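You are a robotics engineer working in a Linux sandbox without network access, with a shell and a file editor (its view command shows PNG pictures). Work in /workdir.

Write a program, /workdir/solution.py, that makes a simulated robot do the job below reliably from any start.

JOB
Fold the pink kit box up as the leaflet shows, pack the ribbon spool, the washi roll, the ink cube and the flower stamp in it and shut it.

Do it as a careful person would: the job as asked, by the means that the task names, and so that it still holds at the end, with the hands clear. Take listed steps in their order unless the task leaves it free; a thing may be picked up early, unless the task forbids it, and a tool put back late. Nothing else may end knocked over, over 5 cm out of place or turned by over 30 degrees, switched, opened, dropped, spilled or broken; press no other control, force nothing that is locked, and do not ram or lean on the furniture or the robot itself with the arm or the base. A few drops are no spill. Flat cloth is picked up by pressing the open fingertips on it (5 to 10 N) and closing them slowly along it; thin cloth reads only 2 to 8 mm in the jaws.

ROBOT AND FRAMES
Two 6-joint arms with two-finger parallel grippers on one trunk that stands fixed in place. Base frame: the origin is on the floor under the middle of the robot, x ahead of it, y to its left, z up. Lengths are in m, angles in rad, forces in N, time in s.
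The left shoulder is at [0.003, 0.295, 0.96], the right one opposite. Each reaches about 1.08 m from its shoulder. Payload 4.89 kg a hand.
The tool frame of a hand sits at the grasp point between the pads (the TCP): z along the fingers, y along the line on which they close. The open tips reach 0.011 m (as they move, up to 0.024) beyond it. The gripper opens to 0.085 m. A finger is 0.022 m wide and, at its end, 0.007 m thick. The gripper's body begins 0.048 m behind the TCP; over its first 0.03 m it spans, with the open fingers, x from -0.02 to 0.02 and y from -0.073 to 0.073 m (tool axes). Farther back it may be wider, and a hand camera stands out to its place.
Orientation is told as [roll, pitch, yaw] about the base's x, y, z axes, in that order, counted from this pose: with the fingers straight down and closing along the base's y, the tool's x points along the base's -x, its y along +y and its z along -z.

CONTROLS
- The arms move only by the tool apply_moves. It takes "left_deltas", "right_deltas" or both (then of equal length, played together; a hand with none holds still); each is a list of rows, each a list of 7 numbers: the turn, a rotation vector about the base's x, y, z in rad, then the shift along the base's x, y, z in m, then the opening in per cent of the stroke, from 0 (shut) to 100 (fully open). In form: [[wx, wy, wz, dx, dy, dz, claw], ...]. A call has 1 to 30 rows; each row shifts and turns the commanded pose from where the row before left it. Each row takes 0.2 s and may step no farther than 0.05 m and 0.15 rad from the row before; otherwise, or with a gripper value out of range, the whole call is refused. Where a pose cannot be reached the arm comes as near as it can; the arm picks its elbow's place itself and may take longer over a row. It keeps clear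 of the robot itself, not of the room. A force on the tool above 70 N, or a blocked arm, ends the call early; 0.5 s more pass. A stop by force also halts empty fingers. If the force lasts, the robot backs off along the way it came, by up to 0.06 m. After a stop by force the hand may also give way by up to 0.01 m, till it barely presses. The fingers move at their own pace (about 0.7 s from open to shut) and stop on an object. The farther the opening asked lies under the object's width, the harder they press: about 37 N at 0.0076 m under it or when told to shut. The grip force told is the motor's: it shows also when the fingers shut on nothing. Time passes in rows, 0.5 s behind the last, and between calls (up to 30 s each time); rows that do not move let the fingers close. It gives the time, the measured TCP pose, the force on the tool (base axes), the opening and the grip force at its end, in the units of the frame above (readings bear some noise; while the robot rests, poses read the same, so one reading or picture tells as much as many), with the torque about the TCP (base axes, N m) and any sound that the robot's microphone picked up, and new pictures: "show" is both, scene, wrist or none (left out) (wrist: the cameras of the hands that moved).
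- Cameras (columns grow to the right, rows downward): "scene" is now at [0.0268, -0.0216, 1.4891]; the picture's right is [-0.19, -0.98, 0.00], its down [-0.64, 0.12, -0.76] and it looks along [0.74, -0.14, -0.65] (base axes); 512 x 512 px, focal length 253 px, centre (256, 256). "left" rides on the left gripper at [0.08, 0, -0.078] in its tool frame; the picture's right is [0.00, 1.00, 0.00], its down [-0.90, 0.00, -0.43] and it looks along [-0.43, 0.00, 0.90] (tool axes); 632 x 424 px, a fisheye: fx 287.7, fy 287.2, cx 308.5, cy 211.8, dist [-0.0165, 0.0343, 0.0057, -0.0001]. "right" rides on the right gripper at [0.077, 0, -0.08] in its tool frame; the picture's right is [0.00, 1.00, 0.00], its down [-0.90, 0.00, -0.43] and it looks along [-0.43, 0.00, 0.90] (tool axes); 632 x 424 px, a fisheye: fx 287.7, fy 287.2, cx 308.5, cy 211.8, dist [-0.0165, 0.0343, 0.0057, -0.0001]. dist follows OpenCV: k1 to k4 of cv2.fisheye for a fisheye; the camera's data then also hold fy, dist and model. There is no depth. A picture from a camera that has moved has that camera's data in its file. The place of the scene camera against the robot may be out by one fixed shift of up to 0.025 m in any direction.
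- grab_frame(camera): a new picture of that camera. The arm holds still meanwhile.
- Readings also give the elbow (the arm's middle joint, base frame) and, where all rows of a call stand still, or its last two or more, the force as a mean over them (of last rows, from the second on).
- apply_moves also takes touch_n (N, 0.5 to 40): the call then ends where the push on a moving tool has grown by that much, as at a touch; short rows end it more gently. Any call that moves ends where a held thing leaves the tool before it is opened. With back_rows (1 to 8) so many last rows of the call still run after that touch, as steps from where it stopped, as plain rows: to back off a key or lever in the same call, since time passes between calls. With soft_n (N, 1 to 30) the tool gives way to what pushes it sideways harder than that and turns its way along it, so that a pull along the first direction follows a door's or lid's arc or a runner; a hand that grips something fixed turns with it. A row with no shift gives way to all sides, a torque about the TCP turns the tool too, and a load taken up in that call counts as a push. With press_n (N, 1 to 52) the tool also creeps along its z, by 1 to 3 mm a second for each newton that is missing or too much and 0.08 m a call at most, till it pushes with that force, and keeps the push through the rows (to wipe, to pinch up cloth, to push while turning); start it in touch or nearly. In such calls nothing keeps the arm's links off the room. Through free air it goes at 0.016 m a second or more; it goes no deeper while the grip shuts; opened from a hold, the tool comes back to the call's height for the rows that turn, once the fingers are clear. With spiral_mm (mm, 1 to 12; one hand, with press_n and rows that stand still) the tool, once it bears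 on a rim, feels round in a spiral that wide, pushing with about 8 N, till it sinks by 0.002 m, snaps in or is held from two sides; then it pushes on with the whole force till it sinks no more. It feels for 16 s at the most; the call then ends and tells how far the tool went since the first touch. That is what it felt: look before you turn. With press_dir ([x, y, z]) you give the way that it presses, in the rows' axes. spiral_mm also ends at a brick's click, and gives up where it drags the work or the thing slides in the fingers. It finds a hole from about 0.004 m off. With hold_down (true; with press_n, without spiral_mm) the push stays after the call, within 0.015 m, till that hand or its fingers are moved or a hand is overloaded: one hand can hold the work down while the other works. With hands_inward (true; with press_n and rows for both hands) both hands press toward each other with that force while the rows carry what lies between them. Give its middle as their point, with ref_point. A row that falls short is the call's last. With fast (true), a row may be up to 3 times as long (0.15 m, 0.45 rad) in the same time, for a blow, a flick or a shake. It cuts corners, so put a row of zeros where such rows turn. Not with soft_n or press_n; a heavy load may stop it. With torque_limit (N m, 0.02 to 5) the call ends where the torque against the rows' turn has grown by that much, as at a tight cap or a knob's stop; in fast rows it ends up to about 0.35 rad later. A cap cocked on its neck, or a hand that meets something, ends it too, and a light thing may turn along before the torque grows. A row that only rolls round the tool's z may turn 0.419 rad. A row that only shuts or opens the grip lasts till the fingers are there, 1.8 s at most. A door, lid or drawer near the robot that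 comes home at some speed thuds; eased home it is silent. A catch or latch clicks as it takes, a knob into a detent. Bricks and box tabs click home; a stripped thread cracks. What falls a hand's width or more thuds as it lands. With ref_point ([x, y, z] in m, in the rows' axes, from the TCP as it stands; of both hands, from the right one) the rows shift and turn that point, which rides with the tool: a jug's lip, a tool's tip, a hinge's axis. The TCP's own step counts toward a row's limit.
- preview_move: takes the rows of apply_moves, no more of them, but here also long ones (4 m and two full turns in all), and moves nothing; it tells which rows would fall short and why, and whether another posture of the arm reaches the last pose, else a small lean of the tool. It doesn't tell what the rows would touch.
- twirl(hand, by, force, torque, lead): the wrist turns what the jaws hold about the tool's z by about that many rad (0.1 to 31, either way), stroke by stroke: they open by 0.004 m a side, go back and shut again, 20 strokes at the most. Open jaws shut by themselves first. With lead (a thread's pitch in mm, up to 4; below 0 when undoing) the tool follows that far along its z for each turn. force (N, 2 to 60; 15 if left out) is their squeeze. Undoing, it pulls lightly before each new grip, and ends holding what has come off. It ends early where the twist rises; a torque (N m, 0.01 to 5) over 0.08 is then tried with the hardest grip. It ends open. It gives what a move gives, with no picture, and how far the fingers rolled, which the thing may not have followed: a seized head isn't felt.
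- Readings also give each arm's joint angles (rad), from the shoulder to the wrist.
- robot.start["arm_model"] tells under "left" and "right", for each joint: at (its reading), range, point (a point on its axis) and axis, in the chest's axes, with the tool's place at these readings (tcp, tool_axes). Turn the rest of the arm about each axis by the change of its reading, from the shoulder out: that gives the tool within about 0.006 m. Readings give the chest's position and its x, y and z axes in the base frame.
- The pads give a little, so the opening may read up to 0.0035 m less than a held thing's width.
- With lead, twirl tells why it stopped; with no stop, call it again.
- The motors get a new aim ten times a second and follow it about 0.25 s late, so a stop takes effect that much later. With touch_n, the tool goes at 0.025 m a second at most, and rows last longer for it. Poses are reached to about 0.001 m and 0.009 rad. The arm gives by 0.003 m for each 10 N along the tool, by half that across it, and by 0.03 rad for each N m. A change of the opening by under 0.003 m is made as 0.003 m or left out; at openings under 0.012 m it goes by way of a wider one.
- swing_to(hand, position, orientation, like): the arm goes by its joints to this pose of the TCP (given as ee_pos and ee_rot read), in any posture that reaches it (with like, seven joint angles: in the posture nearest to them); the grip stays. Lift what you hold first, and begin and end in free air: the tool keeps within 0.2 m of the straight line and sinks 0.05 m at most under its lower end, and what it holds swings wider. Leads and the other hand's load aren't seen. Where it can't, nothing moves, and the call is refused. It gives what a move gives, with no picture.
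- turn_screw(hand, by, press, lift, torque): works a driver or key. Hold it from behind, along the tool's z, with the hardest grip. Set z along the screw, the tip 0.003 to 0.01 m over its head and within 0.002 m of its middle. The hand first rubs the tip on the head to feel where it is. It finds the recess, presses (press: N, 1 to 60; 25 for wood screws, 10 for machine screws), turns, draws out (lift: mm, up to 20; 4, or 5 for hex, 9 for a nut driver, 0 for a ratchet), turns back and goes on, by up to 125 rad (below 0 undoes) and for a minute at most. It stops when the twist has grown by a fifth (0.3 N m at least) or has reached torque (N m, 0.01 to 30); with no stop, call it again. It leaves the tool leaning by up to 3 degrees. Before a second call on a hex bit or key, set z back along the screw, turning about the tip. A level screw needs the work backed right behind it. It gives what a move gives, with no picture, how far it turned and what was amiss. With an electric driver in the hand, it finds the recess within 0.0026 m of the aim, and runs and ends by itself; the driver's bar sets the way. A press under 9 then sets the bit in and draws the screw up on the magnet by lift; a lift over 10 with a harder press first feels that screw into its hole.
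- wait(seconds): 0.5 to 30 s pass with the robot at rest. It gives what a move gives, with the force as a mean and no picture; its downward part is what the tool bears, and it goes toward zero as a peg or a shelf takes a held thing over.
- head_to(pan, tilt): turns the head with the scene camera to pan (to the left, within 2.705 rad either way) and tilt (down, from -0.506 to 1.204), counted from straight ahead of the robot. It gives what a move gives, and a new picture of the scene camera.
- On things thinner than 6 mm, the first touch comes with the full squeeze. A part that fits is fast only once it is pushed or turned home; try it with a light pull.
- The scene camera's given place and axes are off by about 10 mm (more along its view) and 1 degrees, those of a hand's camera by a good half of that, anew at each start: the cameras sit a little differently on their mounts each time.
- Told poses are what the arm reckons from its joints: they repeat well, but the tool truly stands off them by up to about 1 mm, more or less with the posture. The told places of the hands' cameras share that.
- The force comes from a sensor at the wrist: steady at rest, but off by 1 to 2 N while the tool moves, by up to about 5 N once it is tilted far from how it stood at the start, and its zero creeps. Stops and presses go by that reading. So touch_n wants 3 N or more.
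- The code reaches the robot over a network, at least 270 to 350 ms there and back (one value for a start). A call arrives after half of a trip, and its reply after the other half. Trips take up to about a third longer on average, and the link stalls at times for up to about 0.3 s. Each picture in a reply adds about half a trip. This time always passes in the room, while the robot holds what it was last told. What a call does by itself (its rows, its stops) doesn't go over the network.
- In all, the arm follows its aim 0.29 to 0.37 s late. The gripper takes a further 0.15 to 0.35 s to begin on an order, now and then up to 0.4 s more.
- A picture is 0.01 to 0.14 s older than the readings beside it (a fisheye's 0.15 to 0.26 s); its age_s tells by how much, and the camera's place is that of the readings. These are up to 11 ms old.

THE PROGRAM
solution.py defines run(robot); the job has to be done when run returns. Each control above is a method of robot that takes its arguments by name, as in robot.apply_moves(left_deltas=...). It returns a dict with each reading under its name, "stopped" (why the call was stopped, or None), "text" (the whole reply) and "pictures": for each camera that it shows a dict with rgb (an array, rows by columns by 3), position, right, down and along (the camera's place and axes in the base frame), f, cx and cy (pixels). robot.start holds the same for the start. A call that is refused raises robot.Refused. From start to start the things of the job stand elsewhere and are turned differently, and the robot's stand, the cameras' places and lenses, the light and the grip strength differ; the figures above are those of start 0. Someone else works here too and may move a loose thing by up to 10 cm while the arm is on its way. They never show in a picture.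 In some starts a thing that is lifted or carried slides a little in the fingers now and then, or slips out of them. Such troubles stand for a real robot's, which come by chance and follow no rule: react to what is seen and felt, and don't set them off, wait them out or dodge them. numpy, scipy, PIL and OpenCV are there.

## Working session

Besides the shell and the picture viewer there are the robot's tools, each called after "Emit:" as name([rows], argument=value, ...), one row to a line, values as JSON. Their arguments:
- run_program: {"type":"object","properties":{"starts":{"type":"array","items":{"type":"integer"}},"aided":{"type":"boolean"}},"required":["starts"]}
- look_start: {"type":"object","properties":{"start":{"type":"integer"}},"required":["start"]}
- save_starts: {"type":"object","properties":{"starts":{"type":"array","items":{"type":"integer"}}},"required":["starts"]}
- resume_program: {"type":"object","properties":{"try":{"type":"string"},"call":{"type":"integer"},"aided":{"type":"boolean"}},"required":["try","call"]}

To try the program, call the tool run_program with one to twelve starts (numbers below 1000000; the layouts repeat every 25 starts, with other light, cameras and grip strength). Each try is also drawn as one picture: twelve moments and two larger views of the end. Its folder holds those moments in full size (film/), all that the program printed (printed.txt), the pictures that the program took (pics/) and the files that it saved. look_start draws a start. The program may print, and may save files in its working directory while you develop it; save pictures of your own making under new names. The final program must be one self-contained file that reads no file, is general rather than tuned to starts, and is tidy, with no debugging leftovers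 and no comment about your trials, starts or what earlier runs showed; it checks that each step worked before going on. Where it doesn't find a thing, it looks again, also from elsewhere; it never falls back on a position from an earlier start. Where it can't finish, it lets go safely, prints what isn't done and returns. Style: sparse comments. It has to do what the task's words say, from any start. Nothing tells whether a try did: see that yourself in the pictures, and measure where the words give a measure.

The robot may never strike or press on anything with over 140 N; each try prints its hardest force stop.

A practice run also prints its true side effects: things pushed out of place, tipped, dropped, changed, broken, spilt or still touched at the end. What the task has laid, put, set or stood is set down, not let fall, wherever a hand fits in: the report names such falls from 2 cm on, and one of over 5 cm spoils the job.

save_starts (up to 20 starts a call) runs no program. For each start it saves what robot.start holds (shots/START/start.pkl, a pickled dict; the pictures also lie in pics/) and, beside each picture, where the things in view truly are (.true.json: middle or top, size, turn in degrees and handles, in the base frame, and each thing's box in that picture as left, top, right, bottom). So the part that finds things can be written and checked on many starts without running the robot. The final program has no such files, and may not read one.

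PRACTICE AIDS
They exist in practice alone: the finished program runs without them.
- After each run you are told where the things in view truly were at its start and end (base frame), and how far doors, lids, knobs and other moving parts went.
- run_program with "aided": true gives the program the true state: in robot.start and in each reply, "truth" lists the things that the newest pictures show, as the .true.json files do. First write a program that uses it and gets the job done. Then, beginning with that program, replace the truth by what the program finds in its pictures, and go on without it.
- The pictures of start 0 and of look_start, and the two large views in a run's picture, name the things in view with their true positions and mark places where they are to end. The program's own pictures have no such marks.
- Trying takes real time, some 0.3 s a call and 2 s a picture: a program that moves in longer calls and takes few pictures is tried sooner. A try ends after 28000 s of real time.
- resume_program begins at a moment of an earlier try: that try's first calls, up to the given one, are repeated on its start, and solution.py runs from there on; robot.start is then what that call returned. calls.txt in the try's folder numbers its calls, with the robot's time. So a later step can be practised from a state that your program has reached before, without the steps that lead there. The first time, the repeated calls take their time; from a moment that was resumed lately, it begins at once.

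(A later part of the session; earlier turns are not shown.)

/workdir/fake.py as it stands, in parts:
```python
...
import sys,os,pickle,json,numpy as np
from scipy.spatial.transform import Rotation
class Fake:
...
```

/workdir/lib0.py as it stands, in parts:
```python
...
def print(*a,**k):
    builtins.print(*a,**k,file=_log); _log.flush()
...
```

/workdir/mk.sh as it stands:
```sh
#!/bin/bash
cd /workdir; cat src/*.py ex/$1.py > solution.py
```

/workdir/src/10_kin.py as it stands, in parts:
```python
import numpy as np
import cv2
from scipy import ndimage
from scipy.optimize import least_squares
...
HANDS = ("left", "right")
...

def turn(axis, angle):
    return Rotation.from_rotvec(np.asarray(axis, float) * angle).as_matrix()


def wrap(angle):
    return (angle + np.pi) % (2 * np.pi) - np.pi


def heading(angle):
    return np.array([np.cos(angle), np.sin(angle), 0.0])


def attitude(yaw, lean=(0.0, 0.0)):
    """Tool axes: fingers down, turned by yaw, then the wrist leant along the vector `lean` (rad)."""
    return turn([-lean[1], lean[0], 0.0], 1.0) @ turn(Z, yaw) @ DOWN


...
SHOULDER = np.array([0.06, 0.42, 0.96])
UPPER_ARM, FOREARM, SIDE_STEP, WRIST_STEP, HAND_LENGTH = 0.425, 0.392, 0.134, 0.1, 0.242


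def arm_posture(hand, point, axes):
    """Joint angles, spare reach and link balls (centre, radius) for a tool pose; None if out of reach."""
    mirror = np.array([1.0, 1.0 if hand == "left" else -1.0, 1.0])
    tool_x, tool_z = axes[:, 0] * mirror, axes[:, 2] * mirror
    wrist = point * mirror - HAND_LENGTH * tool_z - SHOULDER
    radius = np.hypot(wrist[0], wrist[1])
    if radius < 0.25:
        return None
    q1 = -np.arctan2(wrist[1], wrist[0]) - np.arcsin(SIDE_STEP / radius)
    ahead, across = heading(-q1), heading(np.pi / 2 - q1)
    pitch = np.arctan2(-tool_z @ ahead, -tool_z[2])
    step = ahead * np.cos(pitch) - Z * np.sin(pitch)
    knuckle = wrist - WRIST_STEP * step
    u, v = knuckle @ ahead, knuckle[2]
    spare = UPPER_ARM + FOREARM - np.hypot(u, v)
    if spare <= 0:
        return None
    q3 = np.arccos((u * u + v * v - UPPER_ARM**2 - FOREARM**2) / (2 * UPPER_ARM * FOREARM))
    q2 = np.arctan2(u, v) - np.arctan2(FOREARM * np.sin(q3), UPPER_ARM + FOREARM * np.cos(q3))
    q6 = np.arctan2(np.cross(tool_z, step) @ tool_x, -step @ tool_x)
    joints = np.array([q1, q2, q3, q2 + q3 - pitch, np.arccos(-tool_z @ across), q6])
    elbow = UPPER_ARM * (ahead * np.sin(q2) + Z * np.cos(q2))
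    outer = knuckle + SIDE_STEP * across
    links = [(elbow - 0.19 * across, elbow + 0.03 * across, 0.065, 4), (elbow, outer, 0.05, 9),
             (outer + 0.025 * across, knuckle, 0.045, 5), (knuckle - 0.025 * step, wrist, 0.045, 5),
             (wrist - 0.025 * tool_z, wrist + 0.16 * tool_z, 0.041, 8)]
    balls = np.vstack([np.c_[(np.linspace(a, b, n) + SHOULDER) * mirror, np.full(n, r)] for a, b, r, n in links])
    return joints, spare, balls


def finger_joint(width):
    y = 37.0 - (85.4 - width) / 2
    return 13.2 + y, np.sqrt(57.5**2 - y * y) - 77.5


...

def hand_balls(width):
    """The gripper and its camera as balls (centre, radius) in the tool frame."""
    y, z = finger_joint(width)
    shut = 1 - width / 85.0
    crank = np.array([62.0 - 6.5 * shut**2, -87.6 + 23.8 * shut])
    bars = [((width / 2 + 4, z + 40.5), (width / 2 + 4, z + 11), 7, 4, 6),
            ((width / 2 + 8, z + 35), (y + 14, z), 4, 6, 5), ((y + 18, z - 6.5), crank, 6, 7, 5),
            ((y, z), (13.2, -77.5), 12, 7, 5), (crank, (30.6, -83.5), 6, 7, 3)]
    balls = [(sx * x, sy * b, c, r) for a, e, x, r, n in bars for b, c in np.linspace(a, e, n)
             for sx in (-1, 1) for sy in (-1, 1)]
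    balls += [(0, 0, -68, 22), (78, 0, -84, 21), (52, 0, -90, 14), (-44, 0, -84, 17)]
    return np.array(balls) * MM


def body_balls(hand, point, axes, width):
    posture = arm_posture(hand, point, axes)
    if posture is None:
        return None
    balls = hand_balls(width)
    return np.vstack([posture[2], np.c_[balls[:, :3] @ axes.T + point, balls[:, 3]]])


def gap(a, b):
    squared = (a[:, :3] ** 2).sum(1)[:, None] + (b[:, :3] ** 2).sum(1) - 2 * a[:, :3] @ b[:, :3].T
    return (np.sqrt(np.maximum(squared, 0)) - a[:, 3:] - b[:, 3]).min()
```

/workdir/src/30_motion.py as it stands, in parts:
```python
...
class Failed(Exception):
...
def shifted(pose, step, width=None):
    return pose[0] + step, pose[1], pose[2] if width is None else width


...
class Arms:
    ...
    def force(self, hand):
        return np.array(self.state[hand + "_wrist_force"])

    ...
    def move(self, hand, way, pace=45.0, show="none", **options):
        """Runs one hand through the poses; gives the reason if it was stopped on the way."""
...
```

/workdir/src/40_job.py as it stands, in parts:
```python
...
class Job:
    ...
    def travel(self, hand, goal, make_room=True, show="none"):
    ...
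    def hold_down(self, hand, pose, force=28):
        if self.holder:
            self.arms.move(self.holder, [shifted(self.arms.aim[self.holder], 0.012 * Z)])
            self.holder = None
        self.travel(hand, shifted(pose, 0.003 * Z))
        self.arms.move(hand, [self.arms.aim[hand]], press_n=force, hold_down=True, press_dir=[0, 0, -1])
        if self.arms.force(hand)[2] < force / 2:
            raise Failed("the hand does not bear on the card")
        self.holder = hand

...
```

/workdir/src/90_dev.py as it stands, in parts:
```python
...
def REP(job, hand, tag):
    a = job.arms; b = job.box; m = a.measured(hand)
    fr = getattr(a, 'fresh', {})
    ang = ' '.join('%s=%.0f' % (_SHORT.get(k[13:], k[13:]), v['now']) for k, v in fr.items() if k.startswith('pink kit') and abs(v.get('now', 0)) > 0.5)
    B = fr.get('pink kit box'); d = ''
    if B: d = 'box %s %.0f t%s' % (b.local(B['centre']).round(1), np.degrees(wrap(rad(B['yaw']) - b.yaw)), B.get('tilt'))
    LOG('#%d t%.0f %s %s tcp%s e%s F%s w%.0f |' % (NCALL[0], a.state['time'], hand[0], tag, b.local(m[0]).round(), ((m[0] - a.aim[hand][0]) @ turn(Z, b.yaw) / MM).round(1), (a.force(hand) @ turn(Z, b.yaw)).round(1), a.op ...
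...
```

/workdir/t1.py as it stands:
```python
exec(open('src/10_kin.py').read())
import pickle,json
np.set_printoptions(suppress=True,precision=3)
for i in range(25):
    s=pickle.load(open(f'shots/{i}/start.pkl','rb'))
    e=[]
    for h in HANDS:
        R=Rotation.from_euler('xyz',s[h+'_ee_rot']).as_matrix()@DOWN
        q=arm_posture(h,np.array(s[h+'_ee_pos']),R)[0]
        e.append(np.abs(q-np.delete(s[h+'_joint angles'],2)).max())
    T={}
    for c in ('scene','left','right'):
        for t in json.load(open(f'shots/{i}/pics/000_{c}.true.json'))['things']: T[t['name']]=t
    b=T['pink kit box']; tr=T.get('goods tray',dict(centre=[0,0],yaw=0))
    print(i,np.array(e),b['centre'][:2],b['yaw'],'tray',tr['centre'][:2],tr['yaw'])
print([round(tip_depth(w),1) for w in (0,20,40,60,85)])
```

Emit:
run_program(starts=[12,9,16], aided=true)

```text
start 12: the program ran to its end; ended at 9 s after 2 calls; force stops 0; side effects: kit box is still touched; picture: runs/011_start12/film.png
truly, at the start (base frame, m): pink kit box middle [0.76, -0.028, 0.741], turned -8.0 degrees; ribbon spool middle [0.84, -0.351, 0.754], turned -171.0 degrees; pink kit box inside top [0.76, -0.027, 0.743], turned -8.0 degrees; washi roll middle [0.764, -0.359, 0.752], turned -171.0 degrees; ink cube middle [0.83, -0.266, 0.754], turned -176.0 degrees; flower stamp middle [0.757, -0.274, 0.754], turned -176.0 degrees; pink kit box left back ear middle [0.668, 0.075, 0.741], turned to 0.0 degrees (shut 90.0, open 0.0); pink kit box left lid wing middle [0.69, 0.162, 0.741], turned to 0.0 degrees (shut 90.0, open 0.0); pink kit box left side middle [0.655, -0.014, 0.741], turned to -0.0 degrees (shut 90.0, open 0.0); pink kit box back wall middle [0.772, 0.062, 0.741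], turned to -0.0 degrees (shut 90.0, open 0.0); pink kit box lid middle [0.784, 0.146, 0.741], turned to -0.0 degrees (shut 90.0, open 0.0); pink kit box left front ear middle [0.643, -0.106, 0.741], turned to -0.0 degrees (shut 90.0, open 0.0); pink kit box lid flap middle [0.795, 0.226, 0.741], turned to 0.0 degrees (shut 90.0, open 0.0); pink kit box inner wall middle [0.74, -0.172, 0.741], turned to 0.0 degrees (shut 90.0, open 0.0); pink kit box wall top middle [0.744, -0.146, 0.741], turned to -0.0 degrees (shut 90.0, open 0.0); goods tray middle [0.797, -0.312, 0.746], turned -174.0 degrees
truly, at the end (base frame, m): pink kit box middle [0.76, -0.028, 0.741], turned -8.0 degrees; ribbon spool middle [0.84, -0.351, 0.754], turned -171.0 degrees; pink kit box inside top [0.76, -0.027, 0.743], turned -8.0 degrees; washi roll middle [0.764, -0.359, 0.752], turned -171.0 degrees; ink cube middle [0.83, -0.266, 0.754], turned -176.0 degrees; flower stamp middle [0.757, -0.274, 0.754], turned -176.0 degrees; pink kit box back wall middle [0.772, 0.062, 0.741], turned to 0.0 degrees (shut 90.0, open 0.0); pink kit box right back ear middle [0.877, 0.047, 0.741], turned to 0.0 degrees (shut 90.0, open 0.0); pink kit box right side middle [0.865, -0.043, 0.741], turned to 0.0 degrees (shut 90.0, open 0.0); pink kit box left back ear middle [0.668, 0.075, 0.741], turned to 0.0 degrees (shut 90.0, open 0.0); pink kit box lid middle [0.784, 0.146, 0.742], turned to -0.0 degrees (shut 90.0, open 0.0); pink kit box left side middle [0.655, -0.014, 0.741], turned to 0.0 degrees (shut 90.0, open 0.0); pink kit box front wall middle [0.748, -0.118, 0.742], turned to -0.0 degrees (shut 90.0, open 0.0); pink kit box right lid wing middle [0.878, 0.136, 0.742], turned to 0.0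 degrees (shut 90.0, open 0.0); pink kit box left lid wing middle [0.69, 0.162, 0.742], turned to 0.0 degrees (shut 90.0, open 0.0); pink kit box wall top middle [0.744, -0.146, 0.742], turned to -0.0 degrees (shut 90.0, open 0.0)
truly, parts that move: pink kit box left back ear turns from 90 (shut) to 0 (open) degrees: 0 at the start, 0 to 0 on the way, 0 at the end; pink kit box left lid wing turns from 90 (shut) to 0 (open) degrees: 0 at the start, 0 to 0 on the way, 0 at the end; pink kit box left side turns from 90 (shut) to 0 (open) degrees: -0 at the start, -0 to -0 on the way, 0 at the end; pink kit box back wall turns from 90 (shut) to 0 (open) degrees: -0 at the start, -0 to -0 on the way, 0 at the end; pink kit box lid turns from 90 (shut) to 0 (open) degrees: -0 at the start, -0 to -0 on the way, -0 at the end; pink kit box left front ear turns from 90 (shut) to 0 (open) degrees: -0 at the start, -0 to -0 on the way, -0 at the end; pink kit box lid flap turns from 90 (shut) to 0 (open) degrees: 0 at the start, 0 to 0 on the way, 0 at the end; pink kit box inner wall turns from 90 (shut) to 0 (open) degrees: 0 at the start, 0 to 0 on the way, 0 at the end

start 9: the program ran to its end; ended at 9 s after 2 calls; force stops 0; side effects: kit box is still touched; picture: runs/011_start9/film.png
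truly, at the start (base frame, m): pink kit box middle [0.721, -0.096, 0.741], turned -16.0 degrees; ribbon spool middle [0.916, -0.493, 0.754], turned 177.0 degrees; pink kit box inside top [0.721, -0.095, 0.743], turned -16.0 degrees; washi roll middle [0.841, -0.486, 0.752], turned 177.0 degrees; ink cube middle [0.925, -0.407, 0.754], turned 172.0 degrees; flower stamp middle [0.851, -0.4, 0.754], turned 172.0 degrees; pink kit box left back ear middle [0.643, 0.019, 0.741], turned to 0.0 degrees (shut 90.0, open 0.0); pink kit box left side middle [0.619, -0.068, 0.741], turned to -0.0 degrees (shut 90.0, open 0.0); pink kit box left lid wing middle [0.677, 0.102, 0.741], turned to 0.0 degrees (shut 90.0, open 0.0); pink kit box back wall middle [0.745, -0.009, 0.741], turned to -0.0 degrees (shut 90.0, open 0.0); pink kit box left front ear middle [0.594, -0.157, 0.741], turned to -0.0 degrees (shut 90.0, open 0.0); pink kit box lid middle [0.768, 0.074, 0.741], turned to -0.0 degrees (shut 90.0, open 0.0); pink kit box lid flap middle [0.79, 0.152, 0.741], turned to 0.0 degrees (shut 90.0, open 0.0); pink kit box inner wall middle [0.682, -0.236, 0.741], turned to 0.0 degrees (shut 90.0, open 0.0); pink kit box front wall middle [0.697, -0.184, 0.741], turned to -0.0 degrees (shut 90.0, open 0.0); pink kit box wall top middle [0.689, -0.21, 0.741], turned to -0.0 degrees (shut 90.0, open 0.0)
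truly, at the end (base frame, m): pink kit box middle [0.721, -0.096, 0.741], turned -16.0 degrees; ribbon spool middle [0.916, -0.493, 0.754], turned 177.0 degrees; pink kit box inside top [0.721, -0.095, 0.743], turned -16.0 degrees; washi roll middle [0.841, -0.486, 0.752], turned 177.0 degrees; ink cube middle [0.925, -0.407, 0.754], turned 172.0 degrees; flower stamp middle [0.851, -0.4, 0.754], turned 172.0 degrees; pink kit box back wall middle [0.745, -0.009, 0.741], turned to 0.0 degrees (shut 90.0, open 0.0); pink kit box right back ear middle [0.847, -0.038, 0.741], turned to 0.0 degrees (shut 90.0, open 0.0); pink kit box right side middle [0.823, -0.125, 0.741], turned to 0.0 degrees (shut 90.0, open 0.0); pink kit box left back ear middle [0.643, 0.019, 0.741], turned to 0.0 degrees (shut 90.0, open 0.0); pink kit box lid middle [0.768, 0.074, 0.741], turned to -0.0 degrees (shut 90.0, open 0.0); pink kit box left side middle [0.619, -0.068, 0.741], turned to 0.0 degrees (shut 90.0, open 0.0); pink kit box front wall middle [0.697, -0.184, 0.741], turned to -0.0 degrees (shut 90.0, open 0.0); pink kit box right lid wing middle [0.86, 0.051, 0.741], turned to 0.0 degrees (shut 90.0, open 0.0); pink kit box left lid wing middle [0.677, 0.102, 0.741], turned to 0.0 degrees (shut 90.0, open 0.0); pink kit box wall top middle [0.689, -0.21, 0.742], turned to -0.0 degrees (shut 90.0, open 0.0)
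truly, parts that move: pink kit box left back ear turns from 90 (shut) to 0 (open) degrees: 0 at the start, 0 to 0 on the way, 0 at the end; pink kit box left side turns from 90 (shut) to 0 (open) degrees: -0 at the start, -0 to -0 on the way, 0 at the end; pink kit box left lid wing turns from 90 (shut) to 0 (open) degrees: 0 at the start, 0 to 0 on the way, 0 at the end; pink kit box back wall turns from 90 (shut) to 0 (open) degrees: -0 at the start, -0 to -0 on the way, 0 at the end; pink kit box left front ear turns from 90 (shut) to 0 (open) degrees: -0 at the start, -0 to -0 on the way, -0 at the end; pink kit box lid turns from 90 (shut) to 0 (open) degrees: -0 at the start, -0 to -0 on the way, -0 at the end; pink kit box lid flap turns from 90 (shut) to 0 (open) degrees: 0 at the start, 0 to 0 on the way, 0 at the end; pink kit box inner wall turns from 90 (shut) to 0 (open) degrees: 0 at the start, 0 to 0 on the way, 0 at the end

start 16: the program ran to its end; ended at 8 s after 2 calls; force stops 0; side effects: kit box is still touched; picture: runs/011_start16/film.png
truly, at the start (base frame, m): pink kit box middle [0.744, -0.14, 0.741], turned -11.0 degrees; ribbon spool middle [0.822, -0.528, 0.754], turned -139.0 degrees; pink kit box inside top [0.744, -0.138, 0.743], turned -11.0 degrees; washi roll middle [0.763, -0.575, 0.752], turned -139.0 degrees; ink cube middle [0.769, -0.461, 0.754], turned -144.0 degrees; flower stamp middle [0.711, -0.507, 0.754], turned -144.0 degrees; pink kit box left back ear middle [0.658, -0.031, 0.741], turned to 0.0 degrees (shut 90.0, open 0.0); pink kit box left lid wing middle [0.686, 0.055, 0.741], turned to 0.0 degrees (shut 90.0, open 0.0); pink kit box left side middle [0.64, -0.119, 0.741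], turned to -0.0 degrees (shut 90.0, open 0.0); pink kit box back wall middle [0.762, -0.051, 0.741], turned to -0.0 degrees (shut 90.0, open 0.0); pink kit box lid middle [0.779, 0.033, 0.741], turned to -0.0 degrees (shut 90.0, open 0.0); pink kit box lid flap middle [0.795, 0.112, 0.741], turned to 0.0 degrees (shut 90.0, open 0.0); pink kit box left front ear middle [0.622, -0.21, 0.741], turned to -0.0 degrees (shut 90.0, open 0.0); pink kit box right lid wing middle [0.872, 0.017, 0.741], turned to 0.0 degrees (shut 90.0, open 0.0); pink kit box right back ear middle [0.865, -0.072, 0.741], turned to 0.0 degrees (shut 90.0, open 0.0); pink kit box front wall middle [0.726, -0.229, 0.741], turned to -0.0 degrees (shut 90.0, open 0.0)
truly, at the end (base frame, m): pink kit box middle [0.744, -0.14, 0.741], turned -11.0 degrees; ribbon spool middle [0.822, -0.528, 0.754], turned -139.0 degrees; pink kit box inside top [0.744, -0.138, 0.743], turned -11.0 degrees; washi roll middle [0.763, -0.575, 0.752], turned -139.0 degrees; ink cube middle [0.769, -0.461, 0.754], turned -144.0 degrees; flower stamp middle [0.711, -0.507, 0.754], turned -144.0 degrees; pink kit box back wall middle [0.762, -0.051, 0.741], turned to 0.0 degrees (shut 90.0, open 0.0); pink kit box right back ear middle [0.865, -0.072, 0.741], turned to 0.0 degrees (shut 90.0, open 0.0); pink kit box right side middle [0.847, -0.161, 0.741], turned to 0.0 degrees (shut 90.0, open 0.0); pink kit box left back ear middle [0.658, -0.031, 0.741], turned to 0.0 degrees (shut 90.0, open 0.0); pink kit box lid middle [0.779, 0.033, 0.742], turned to -0.0 degrees (shut 90.0, open 0.0); pink kit box left side middle [0.64, -0.119, 0.741], turned to 0.0 degrees (shut 90.0, open 0.0); pink kit box front wall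 middle [0.726, -0.229, 0.742], turned to -0.0 degrees (shut 90.0, open 0.0); pink kit box right lid wing middle [0.872, 0.017, 0.742], turned to 0.0 degrees (shut 90.0, open 0.0); pink kit box left lid wing middle [0.686, 0.055, 0.742], turned to -0.0 degrees (shut 90.0, open 0.0); pink kit box wall top middle [0.72, -0.256, 0.742], turned to -0.0 degrees (shut 90.0, open 0.0)
truly, parts that move: pink kit box left back ear turns from 90 (shut) to 0 (open) degrees: 0 at the start, 0 to 0 on the way, 0 at the end; pink kit box left lid wing turns from 90 (shut) to 0 (open) degrees: 0 at the start, 0 to 0 on the way, -0 at the end; pink kit box left side turns from 90 (shut) to 0 (open) degrees: -0 at the start, -0 to -0 on the way, 0 at the end; pink kit box back wall turns from 90 (shut) to 0 (open) degrees: -0 at the start, -0 to -0 on the way, 0 at the end; pink kit box lid turns from 90 (shut) to 0 (open) degrees: -0 at the start, -0 to -0 on the way, -0 at the end; pink kit box lid flap turns from 90 (shut) to 0 (open) degrees: 0 at the start, 0 to 0 on the way, 0 at the end; pink kit box left front ear turns from 90 (shut) to 0 (open) degrees: -0 at the start, -0 to -0 on the way, -0 at the end; pink kit box right lid wing turns from 90 (shut) to 0 (open) degrees: 0 at the start, 0 to 0 on the way, 0 at the end
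```

```bash
cd /workdir; for n in 12 9 16; do cat runs/011_start$n/log.txt; done
```

```text
plan right (array([-81.6, -30. ,   0. ]), 1) 0.0104 (array([ 6., 56., 31.]), np.float64(0.21), array([0.34, 0.43]))
Traceback (most recent call last):
  File "solution.py", line 565, in run
    try: experiment(job)
         ~~~~~~~~~~^^^^^
  File "solution.py", line 573, in experiment
    job.crease(("side",-1),(0,-30,30),WALL,base)
    ~~~~~~~~~~^^^^^^^^^^^^^^^^^^^^^^^^^^^^^^^^^^
  File "solution.py", line 463, in crease
    hand, (point, finger) = self.arrange(works, spots, [{name: a} for a in (90, 130, 170)])
                            ~~~~~~~~~~~~^^^^^^^^^^^^^^^^^^^^^^^^^^^^^^^^^^^^^^^^^^^^^^^^^^^
  File "solution.py", line 411, in arrange
    self.hold_down(OTHER[hand], hold)
    ~~~~~~~~~~~~~~^^^^^^^^^^^^^^^^^^^
  File "solution.py", line 423, in hold_down
    raise Failed("the hand does not bear on the card")
<run_path>.Failed: the hand does not bear on the card

plan right (array([-81.6, -30. ,   0. ]), 1) 0.0104 (array([ 6., 56., 31.]), np.float64(0.07), array([0.4 , 0.38]))
Traceback (most recent call last):
  File "solution.py", line 565, in run
    try: experiment(job)
         ~~~~~~~~~~^^^^^
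  File "solution.py", line 573, in experiment
    job.crease(("side",-1),(0,-30,30),WALL,base)
    ~~~~~~~~~~^^^^^^^^^^^^^^^^^^^^^^^^^^^^^^^^^^
  File "solution.py", line 463, in crease
    hand, (point, finger) = self.arrange(works, spots, [{name: a} for a in (90, 130, 170)])
                            ~~~~~~~~~~~~^^^^^^^^^^^^^^^^^^^^^^^^^^^^^^^^^^^^^^^^^^^^^^^^^^^
  File "solution.py", line 411, in arrange
    self.hold_down(OTHER[hand], hold)
    ~~~~~~~~~~~~~~^^^^^^^^^^^^^^^^^^^
  File "solution.py", line 423, in hold_down
    raise Failed("the hand does not bear on the card")
<run_path>.Failed: the hand does not bear on the card

plan right (array([-81.6, -30. ,   0. ]), 1) 0.0104 (array([ 6., 56., 31.]), np.float64(0.16), array([0.36, 0.42]))
Traceback (most recent call last):
  File "solution.py", line 565, in run
    try: experiment(job)
         ~~~~~~~~~~^^^^^
  File "solution.py", line 573, in experiment
    job.crease(("side",-1),(0,-30,30),WALL,base)
    ~~~~~~~~~~^^^^^^^^^^^^^^^^^^^^^^^^^^^^^^^^^^
  File "solution.py", line 463, in crease
    hand, (point, finger) = self.arrange(works, spots, [{name: a} for a in (90, 130, 170)])
                            ~~~~~~~~~~~~^^^^^^^^^^^^^^^^^^^^^^^^^^^^^^^^^^^^^^^^^^^^^^^^^^^
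  File "solution.py", line 411, in arrange
    self.hold_down(OTHER[hand], hold)
    ~~~~~~~~~~~~~~^^^^^^^^^^^^^^^^^^^
  File "solution.py", line 423, in hold_down
    raise Failed("the hand does not bear on the card")
<run_path>.Failed: the hand does not bear on the card
```

```bash
cd /workdir; grep -h -i -A12 'hold\|press' runs/004_start10/printed.txt | head -50; cat ex/e1.py | head -30; head -5 runs/005_start10/printed.txt
```

```text
def run(robot):
    b=Bot(robot)
    B=b.truth['pink kit box']; c=np.array(B['centre'][:2]+[0.74]); Q=Rz(rad(B['yaw']))
    def pose(tip,z,y):
        R=Q@frame(z,y); return c+Q@np.array(tip)/1000-R[:,2]*TIP,R
    def rep(tag,h):
        p,R=b.meas(h); print(tag,'t',b.st['time'],'tip',(Q.T@(p+R[:,2]*TIP-c)*1000).round(1),'F',b.st[h+'_wrist_force'],'other',b.st[('left' if h=='right' else 'right')+'_wrist_force'],b.angles())
    zr=[0.1,0.55,-1]
    b.go('right',[pose([20,-20,100],zr,[0,1,0])+(0,),pose([20,-20,12],zr,[0,1,0])]); rep('above','right')
    r=b.go('right',[b.cmd['right']],press_n=10,hold_down=True,press_dir=[0,0,-1]); rep('hold','right'); print(r['text'])
    zl=[0,0,-1]; yl=[-1,0,0]
    b.go('left',[pose([-145,20,150],zl,yl)+(0,),pose([-145,20,6],zl,yl)],show='both'); rep('down','left')
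    r=b.go('left',[pose([-145,20,-5],zl,yl)],step=0.0005,touch_n=3); rep('touch','left'); print(r['text'])
    p,R=b.meas('left'); z0=(p+R[:,2]*TIP-c)[2]*1000+1.0
    b.go('left',[pose([-145,20,z0],zl,yl)]); rep('up','left')
    r=b.go('left',[pose([-131,20,z0],zl,yl)],step=0.0005,touch_n=3); rep('edge','left')
    p,R=b.meas('left'); x0=(Q.T@(p+R[:,2]*TIP-c))[0]*1000
    for a in (5,10,20,30,45,60):
        b.go('left',[pose([x0+48*(1-np.cos(rad(a)))+0.3,20,z0+48*np.sin(rad(a))*(1 if a<25 else 0.7)],zl,yl)],step=0.002,show='both'); rep('lift%d'%a,'left')
    for x in (-100,-92,-85,-78):
        b.go('left',[pose([x,20,35],zl,yl)],step=0.003,show='scene'); rep('push','left')
        b.go('left',[pose([-135,20,35],zl,yl)],step=0.01,show='both'); rep('back','left')
    for t in (5,20):
        b.take(robot.wait(seconds=t)); b.take(robot.grab_frame(camera='left')); rep('wait','left')
above t 3.8 tip [ 19.7 -19.8  12.5] F [-0.2, 0.7, 0.3] other [0.0, 0.2, -0.3] ({}, [0.774, -0.039, 0.741], 6.0, 0)
  short right [-0.3 -0.1 -3.8]
hold t 5.0 tip [ 19.6 -20.    8.2] F [-0.1, 0.6, 0.3] other [0.0, -0.1, -0.5] ({}, [0.774, -0.039, 0.741], 6.0, 0)
time: 5.0
left_ee_pos: [0.5596, 0.0326, 1.0796]
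```

```bash
cd /workdir; python3 - <<'EOF'
import re
p='src/40_job.py'; s=open(p).read()
s=s.replace("self.arms.move(hand, [self.arms.aim[hand]], press_n=force, hold_down=True, press_dir=[0, 0, -1])\n        if self.arms.force(hand)[2] < force / 2:\n            raise Failed(\"the hand does not bear on the card\")",
"self.arms.move(hand, [self.arms.aim[hand]] * 8, press_n=force, hold_down=True, press_dir=[0, 0, -1])\n        REP(self, hand, 'hold')")
s=s.replace("self.travel(hand, shifted(pose, 0.003 * Z))","self.travel(hand, shifted(pose, 0.001 * Z))")
open(p,'w').write(s)
p='src/10_kin.py'; s=open(p).read()
a=s.index('def turn('); b=s.index('def wrap(')
s=s[:a]+'''def turn(axis, angle):
    return cv2.Rodrigues(np.asarray(axis, float) * angle)[0]


'''+s[b:]
a=s.index('def arm_posture('); b=s.index('def finger_joint(')
s=s[:a]+'''def arm_posture(hand, point, axes):
    """Joint angles, spare reach and the links' landmarks for a tool pose; None if out of reach."""
    mirror = np.array([1.0, 1.0 if hand == "left" else -1.0, 1.0])
    tool_x, tool_z = axes[:, 0] * mirror, axes[:, 2] * mirror
    wrist = point * mirror - HAND_LENGTH * tool_z - SHOULDER
    radius = math.hypot(wrist[0], wrist[1])
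    if radius < 0.25:
        return None
    q1 = -math.atan2(wrist[1], wrist[0]) - math.asin(SIDE_STEP / radius)
    ahead, across = heading(-q1), heading(np.pi / 2 - q1)
    pitch = math.atan2(-tool_z @ ahead, -tool_z[2])
    step = ahead * math.cos(pitch) - Z * math.sin(pitch)
    knuckle = wrist - WRIST_STEP * step
    u, v = knuckle @ ahead, knuckle[2]
    spare = UPPER_ARM + FOREARM - math.hypot(u, v)
    if spare <= 0:
        return None
    q3 = math.acos(max((u * u + v * v - UPPER_ARM**2 - FOREARM**2) / (2 * UPPER_ARM * FOREARM), -1))
    q2 = math.atan2(u, v) - math.atan2(FOREARM * math.sin(q3), UPPER_ARM + FOREARM * math.cos(q3))
    q5 = math.acos(min(max(-tool_z @ across, -1), 1))
    q6 = math.atan2(axes[:, 1] * mirror @ step * mirror[1], -step @ tool_x)
    elbow = UPPER_ARM * (ahead * math.sin(q2) + Z * math.cos(q2))
    marks = np.array([elbow - 0.19 * across, elbow, knuckle + SIDE_STEP * across, knuckle, wrist,
                      wrist + 0.16 * tool_z])
    return np.array([q1, q2, q3, q2 + q3 - pitch, q5, q6]), spare, (marks + SHOULDER) * mirror


'''+s[b:]
s=s.replace('''def hand_balls(width):''','''@functools.lru_cache(maxsize=None)
def hand_balls(width):''')
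s=s.replace('''    balls = hand_balls(width)
    return np.vstack([posture[2], np.c_[balls[:, :3] @ axes.T + point, balls[:, 3]]])
''','''    own = hand_balls(round(width))
    balls = np.empty((len(LINK_MIX) + len(own), 4))
    balls[:, :3] = np.vstack([LINK_MIX @ posture[2], own[:, :3] @ axes.T + point])
    balls[:, 3] = np.concatenate([LINK_RADII, own[:, 3]])
    return balls
''')
s=s.replace('''HAND_LENGTH = 0.425, 0.392, 0.134, 0.1, 0.242
''','''HAND_LENGTH = 0.425, 0.392, 0.134, 0.1, 0.242
# Balls along the five links: first and last share of the link, how many, radius.
LINKS = [(0, 1.15, 4, 0.065), (0, 1, 9, 0.05), (-0.2, 1, 5, 0.045), (-0.25, 1, 5, 0.045), (-0.15, 1, 8, 0.041)]
LINK_MIX = np.array([np.eye(6)[i] * (1 - s) + np.eye(6)[i + 1] * s
                     for i, (a, b, n, _) in enumerate(LINKS) for s in np.linspace(a, b, n)])
LINK_RADII = np.array([radius for _, _, n, radius in LINKS for _ in range(n)])
''')
s=s.replace("import numpy as np\nimport cv2\n","import functools\nimport math\n\nimport cv2\nimport numpy as np\n")
s=s.replace("np.array([np.cos(angle), np.sin(angle), 0.0])","np.array([math.cos(angle), math.sin(angle), 0.0])")
a=s.index('def gap(')
s=s[:a]+'''def gap(a, b, beyond=0.03):
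    """The least distance between two sets of balls, or `beyond` if it is larger."""
    for _ in range(2):
        low, high = (b[:, :3] - b[:, 3:]).min(0) - beyond, (b[:, :3] + b[:, 3:]).max(0) + beyond
        a, b = b, a[((a[:, :3] + a[:, 3:] > low) & (a[:, :3] - a[:, 3:] < high)).all(1)]
        if not len(b):
            return beyond
    return min(beyond, (cdist(a[:, :3], b[:, :3]) - a[:, 3:] - b[:, 3]).min())

'''
s=s.replace("from scipy.spatial.transform","from scipy.spatial.distance import cdist\nfrom scipy.spatial.transform")
open(p,'w').write(s)
EOF
python3 t1.py | head -3; python3 - <<'EOF'
exec(open('/workdir/src/10_kin.py').read())
for h in HANDS:
  for yaw in (0.5,-1): print(h,yaw,arm_posture(h,np.array([.6,0,.9]),attitude(yaw,(0.1,0.2)))[0].round(2))
EOF
./mk.sh f1; time python3 fake.py 12; grep -v '^#' /tmp/fake_start12/log.txt | grep -v 'STOP touch'
```

```text
0 [0.859 0.551] [0.78, -0.091] -40.0 tray [0.863, -0.466] -136.0
1 [1.034 1.261] [0.742, -0.148] -82.0 tray [0.752, -0.53] -165.0
2 [0.709 0.673] [0.82, -0.044] 25.0 tray [0, 0] 0
left 0.5 [ 0.38  0.54  1.53  2.05  1.35 -0.88]
left -1 [0.38 0.54 1.53 2.05 1.35 0.62]
right 0.5 [ 0.51  0.65  1.3   1.76  1.7  -0.02]
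right -1 [ 0.51  0.65  1.3   1.76  1.7  -1.52]
plan right (array([-81.6, -30. ,   0. ]), 1) 0.0104 (array([ 6., 56., 31.]), np.float64(0.21), array([0.34, 0.43]))
plan right (array([ 81.6, -30. ,   0. ]), -1) 0.0094 (array([-6., 56., 31.]), np.float64(-1.19), array([-0.21,  0.51]))
plan right 1.5707963267948966 0.02 None
plan right 0.0 0.02 None
plan right 1.5707963267948966 0.012 (array([ -6., 161.,  31.]), np.float64(-1.19), array([-0.21,  0.51]))
plan left 0.0 0.0117 (array([  -0., -102.,   31.]), np.float64(1.43), array([-0.04, -0.3 ]))
plan right -1 0.0017 (array([-0., 38., 31.]), np.float64(-1.71), array([0.08, 0.54]))
Traceback (most recent call last):
  File "solution.py", line 579, in run
    try: experiment(job)
         ~~~~~~~~~~^^^^^
  File "solution.py", line 594, in experiment
    job.roll_front([(0,45),(0,25),(-35,30),(35,30)])
    ~~~~~~~~~~~~~~^^^^^^^^^^^^^^^^^^^^^^^^^^^^^^^^^^
  File "solution.py", line 523, in roll_front
    hand, finger = self.arrange(works, spots, [{"front": 90, "top": a, "inner": a} for a in (20, 45, 65)])
                   ~~~~~~~~~~~~^^^^^^^^^^^^^^^^^^^^^^^^^^^^^^^^^^^^^^^^^^^^^^^^^^^^^^^^^^^^^^^^^^^^^^^^^^^
  File "solution.py", line 426, in arrange
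    self.hold_down(OTHER[hand], hold)
    ~~~~~~~~~~~~~~^^^^^^^^^^^^^^^^^^^
  File "solution.py", line 435, in hold_down
    self.travel(hand, shifted(pose, 0.001 * Z))
    ~~~~~~~~~~~^^^^^^^^^^^^^^^^^^^^^^^^^^^^^^^^
  File "solution.py", line 368, in travel
    return self.travel(hand, goal, False, show)
           ~~~~~~~~~~~^^^^^^^^^^^^^^^^^^^^^^^^^
  File "solution.py", line 370, in travel
    raise Failed(f"no free way for the {hand} hand")
Failed: no free way for the left hand

real	0m11.095s
user	0m10.809s
sys	0m0.405s
```

```bash
cd /workdir; sed -i 's/q6 = math.atan2(axes\[:, 1\] \* mirror @ step \* mirror\[1\]/q6 = math.atan2(-axes[:, 1] * mirror @ step * mirror[1]/' src/10_kin.py; python3 t1.py | head -3; ./mk.sh f1; time python3 fake.py 12 9 16; grep -v '^#' /tmp/fake_start{12,9,16}/log.txt | grep -v 'STOP touch' | grep -v plan
```

```text
0 [0.001 0.001] [0.78, -0.091] -40.0 tray [0.863, -0.466] -136.0
1 [0.002 0.001] [0.742, -0.148] -82.0 tray [0.752, -0.53] -165.0
2 [0.001 0.001] [0.82, -0.044] 25.0 tray [0, 0] 0
real	0m30.158s
user	0m29.926s
sys	0m0.385s
```

Emit:
run_program(starts=[12,9], aided=true)

```text
start 12: the program ran to its end; ended at 113 s after 31 calls; force stops 1, the hardest at 70 N; side effects: kit box lid is still touched; picture: runs/012_start12/film.png
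truly, at the start (base frame, m): pink kit box middle [0.76, -0.028, 0.741], turned -8.0 degrees; ribbon spool middle [0.84, -0.351, 0.754], turned -171.0 degrees; pink kit box inside top [0.76, -0.027, 0.743], turned -8.0 degrees; washi roll middle [0.764, -0.359, 0.752], turned -171.0 degrees; ink cube middle [0.83, -0.266, 0.754], turned -176.0 degrees; flower stamp middle [0.757, -0.274, 0.754], turned -176.0 degrees; pink kit box left back ear middle [0.668, 0.075, 0.741], turned to 0.0 degrees (shut 90.0, open 0.0); pink kit box left lid wing middle [0.69, 0.162, 0.741], turned to 0.0 degrees (shut 90.0, open 0.0); pink kit box left side middle [0.655, -0.014, 0.741], turned to -0.0 degrees (shut 90.0, open 0.0); pink kit box back wall middle [0.772, 0.062, 0.741], turned to -0.0 degrees (shut 90.0, open 0.0); pink kit box lid middle [0.784, 0.146, 0.741], turned to -0.0 degrees (shut 90.0, open 0.0); pink kit box left front ear middle [0.643, -0.106, 0.741], turned to -0.0 degrees (shut 90.0, open 0.0); pink kit box lid flap middle [0.795, 0.226, 0.741], turned to 0.0 degrees (shut 90.0, open 0.0); pink kit box inner wall middle [0.74, -0.172, 0.741], turned to 0.0 degrees (shut 90.0, open 0.0); pink kit box wall top middle [0.744, -0.146, 0.741], turned to -0.0 degrees (shut 90.0, open 0.0); goods tray middle [0.797, -0.312, 0.746], turned -174.0 degrees
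truly, at the end (base frame, m): pink kit box middle [0.76, -0.028, 0.742], turned -9.0 degrees; ribbon spool middle [0.84, -0.351, 0.754], turned -171.0 degrees; pink kit box inside top [0.761, -0.027, 0.743], turned -9.0 degrees; washi roll middle [0.764, -0.359, 0.752], turned -171.0 degrees; ink cube middle [0.83, -0.266, 0.754], turned -176.0 degrees; flower stamp middle [0.757, -0.274, 0.754], turned -176.0 degrees; pink kit box lid middle [0.789, 0.146, 0.741], turned to 0.1 degrees (shut 90.0, open 0.0); pink kit box right front ear middle [0.83, -0.133, 0.766], turned to -13.4 degrees (shut 90.0, open 0.0); pink kit box back wall middle [0.775, 0.061, 0.742], turned to -0.2 degrees (shut 90.0, open 0.0); pink kit box left lid wing middle [0.696, 0.164, 0.742], turned to 0.1 degrees (shut 90.0, open 0.0); pink kit box lid flap middle [0.802, 0.225, 0.742], turned to 0.3 degrees (shut 90.0, open 0.0); pink kit box front wall middle [0.746, -0.118, 0.742], turned to 0.0 degrees (shut 90.0, open 0.0); pink kit box wall top middle [0.741, -0.145, 0.742], turned to -0.3 degrees (shut 90.0, open 0.0); pink kit box right side middle [0.838, -0.041, 0.766], turned to 95.6 degrees (shut 90.0, open 0.0); pink kit box right lid wing middle [0.883, 0.133, 0.742], turned to 0.1 degrees (shut 90.0, open 0.0); pink kit box inner wall middle [0.737, -0.171, 0.742], turned to 0.9 degrees (shut 90.0, open 0.0)
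truly, parts that move: pink kit box left back ear turns from 90 (shut) to 0 (open) degrees: 0 at the start, 0 to 0.1 on the way, 0.1 at the end; pink kit box left lid wing turns from 90 (shut) to 0 (open) degrees: 0 at the start, 0 to 0.1 on the way, 0.1 at the end; pink kit box left side turns from 90 (shut) to 0 (open) degrees: -0 at the start, -0 to 5.2 on the way, 5.2 at the end; pink kit box back wall turns from 90 (shut) to 0 (open) degrees: -0 at the start, -0.2 to 0.4 on the way, -0.2 at the end; pink kit box lid turns from 90 (shut) to 0 (open) degrees: -0 at the start, -0.3 to 0.1 on the way, 0.1 at the end; pink kit box left front ear turns from 90 (shut) to 0 (open) degrees: -0 at the start, -0 to -0 on the way, 0 at the end; pink kit box lid flap turns from 90 (shut) to 0 (open) degrees: 0 at the start, 0 to 0.3 on the way, 0.3 at the end; pink kit box inner wall turns from 90 (shut) to 0 (open) degrees: 0 at the start, 0 to 0.9 on the way, 0.9 at the end

start 9: the program ran to its end; ended at 164 s after 58 calls; force stops 1, the hardest at 70 N; side effects: kit box is still touched; picture: runs/012_start9/film.png
truly, at the start (base frame, m): pink kit box middle [0.721, -0.096, 0.741], turned -16.0 degrees; ribbon spool middle [0.916, -0.493, 0.754], turned 177.0 degrees; pink kit box inside top [0.721, -0.095, 0.743], turned -16.0 degrees; washi roll middle [0.841, -0.486, 0.752], turned 177.0 degrees; ink cube middle [0.925, -0.407, 0.754], turned 172.0 degrees; flower stamp middle [0.851, -0.4, 0.754], turned 172.0 degrees; pink kit box left back ear middle [0.643, 0.019, 0.741], turned to 0.0 degrees (shut 90.0, open 0.0); pink kit box left side middle [0.619, -0.068, 0.741], turned to -0.0 degrees (shut 90.0, open 0.0); pink kit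 box left lid wing middle [0.677, 0.102, 0.741], turned to 0.0 degrees (shut 90.0, open 0.0); pink kit box back wall middle [0.745, -0.009, 0.741], turned to -0.0 degrees (shut 90.0, open 0.0); pink kit box left front ear middle [0.594, -0.157, 0.741], turned to -0.0 degrees (shut 90.0, open 0.0); pink kit box lid middle [0.768, 0.074, 0.741], turned to -0.0 degrees (shut 90.0, open 0.0); pink kit box lid flap middle [0.79, 0.152, 0.741], turned to 0.0 degrees (shut 90.0, open 0.0); pink kit box inner wall middle [0.682, -0.236, 0.741], turned to 0.0 degrees (shut 90.0, open 0.0); pink kit box front wall middle [0.697, -0.184, 0.741], turned to -0.0 degrees (shut 90.0, open 0.0); pink kit box wall top middle [0.689, -0.21, 0.741], turned to -0.0 degrees (shut 90.0, open 0.0)
truly, at the end (base frame, m): pink kit box middle [0.715, -0.086, 0.742], turned -20.0 degrees; ribbon spool middle [0.916, -0.493, 0.754], turned 177.0 degrees; pink kit box inside top [0.715, -0.084, 0.743], turned -20.0 degrees; washi roll middle [0.841, -0.486, 0.752], turned 177.0 degrees; ink cube middle [0.925, -0.407, 0.754], turned 172.0 degrees; flower stamp middle [0.851, -0.4, 0.754], turned 172.0 degrees; pink kit box back wall middle [0.747, -0.001, 0.742], turned to 1.3 degrees (shut 90.0, open 0.0); pink kit box right side middle [0.794, -0.116, 0.765], turned to 81.8 degrees (shut 90.0, open 0.0); pink kit box right back ear middle [0.831, -0.033, 0.764], turned to -11.3 degrees (shut 90.0, open 0.0); pink kit box front wall middle [0.683, -0.171, 0.742], turned to 0.0 degrees (shut 90.0, open 0.0); pink kit box right front ear middle [0.768, -0.204, 0.764], turned to -12.1 degrees (shut 90.0, open 0.0); pink kit box wall top middle [0.673, -0.197, 0.742], turned to -0.3 degrees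 (shut 90.0, open 0.0); pink kit box left side middle [0.616, -0.049, 0.742], turned to 0.5 degrees (shut 90.0, open 0.0); pink kit box left back ear middle [0.648, 0.035, 0.743], turned to 3.1 degrees (shut 90.0, open 0.0); pink kit box inner wall middle [0.664, -0.222, 0.742], turned to 0.4 degrees (shut 90.0, open 0.0); pink kit box lid middle [0.776, 0.079, 0.743], turned to -0.8 degrees (shut 90.0, open 0.0)
truly, parts that move: pink kit box left back ear turns from 90 (shut) to 0 (open) degrees: 0 at the start, 0 to 4.4 on the way, 3.1 at the end; pink kit box left side turns from 90 (shut) to 0 (open) degrees: -0 at the start, -0 to 0.5 on the way, 0.5 at the end; pink kit box left lid wing turns from 90 (shut) to 0 (open) degrees: 0 at the start, 0 to 0.3 on the way, 0.3 at the end; pink kit box back wall turns from 90 (shut) to 0 (open) degrees: -0 at the start, -0.3 to 4.6 on the way, 1.3 at the end; pink kit box left front ear turns from 90 (shut) to 0 (open) degrees: -0 at the start, -0 to 0.5 on the way, 0.4 at the end; pink kit box lid turns from 90 (shut) to 0 (open) degrees: -0 at the start, -0.8 to 0.3 on the way, -0.8 at the end; pink kit box lid flap turns from 90 (shut) to 0 (open) degrees: 0 at the start, 0 to 0.3 on the way, 0.3 at the end; pink kit box inner wall turns from 90 (shut) to 0 (open) degrees: 0 at the start, 0 to 0.9 on the way, 0.4 at the end
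```

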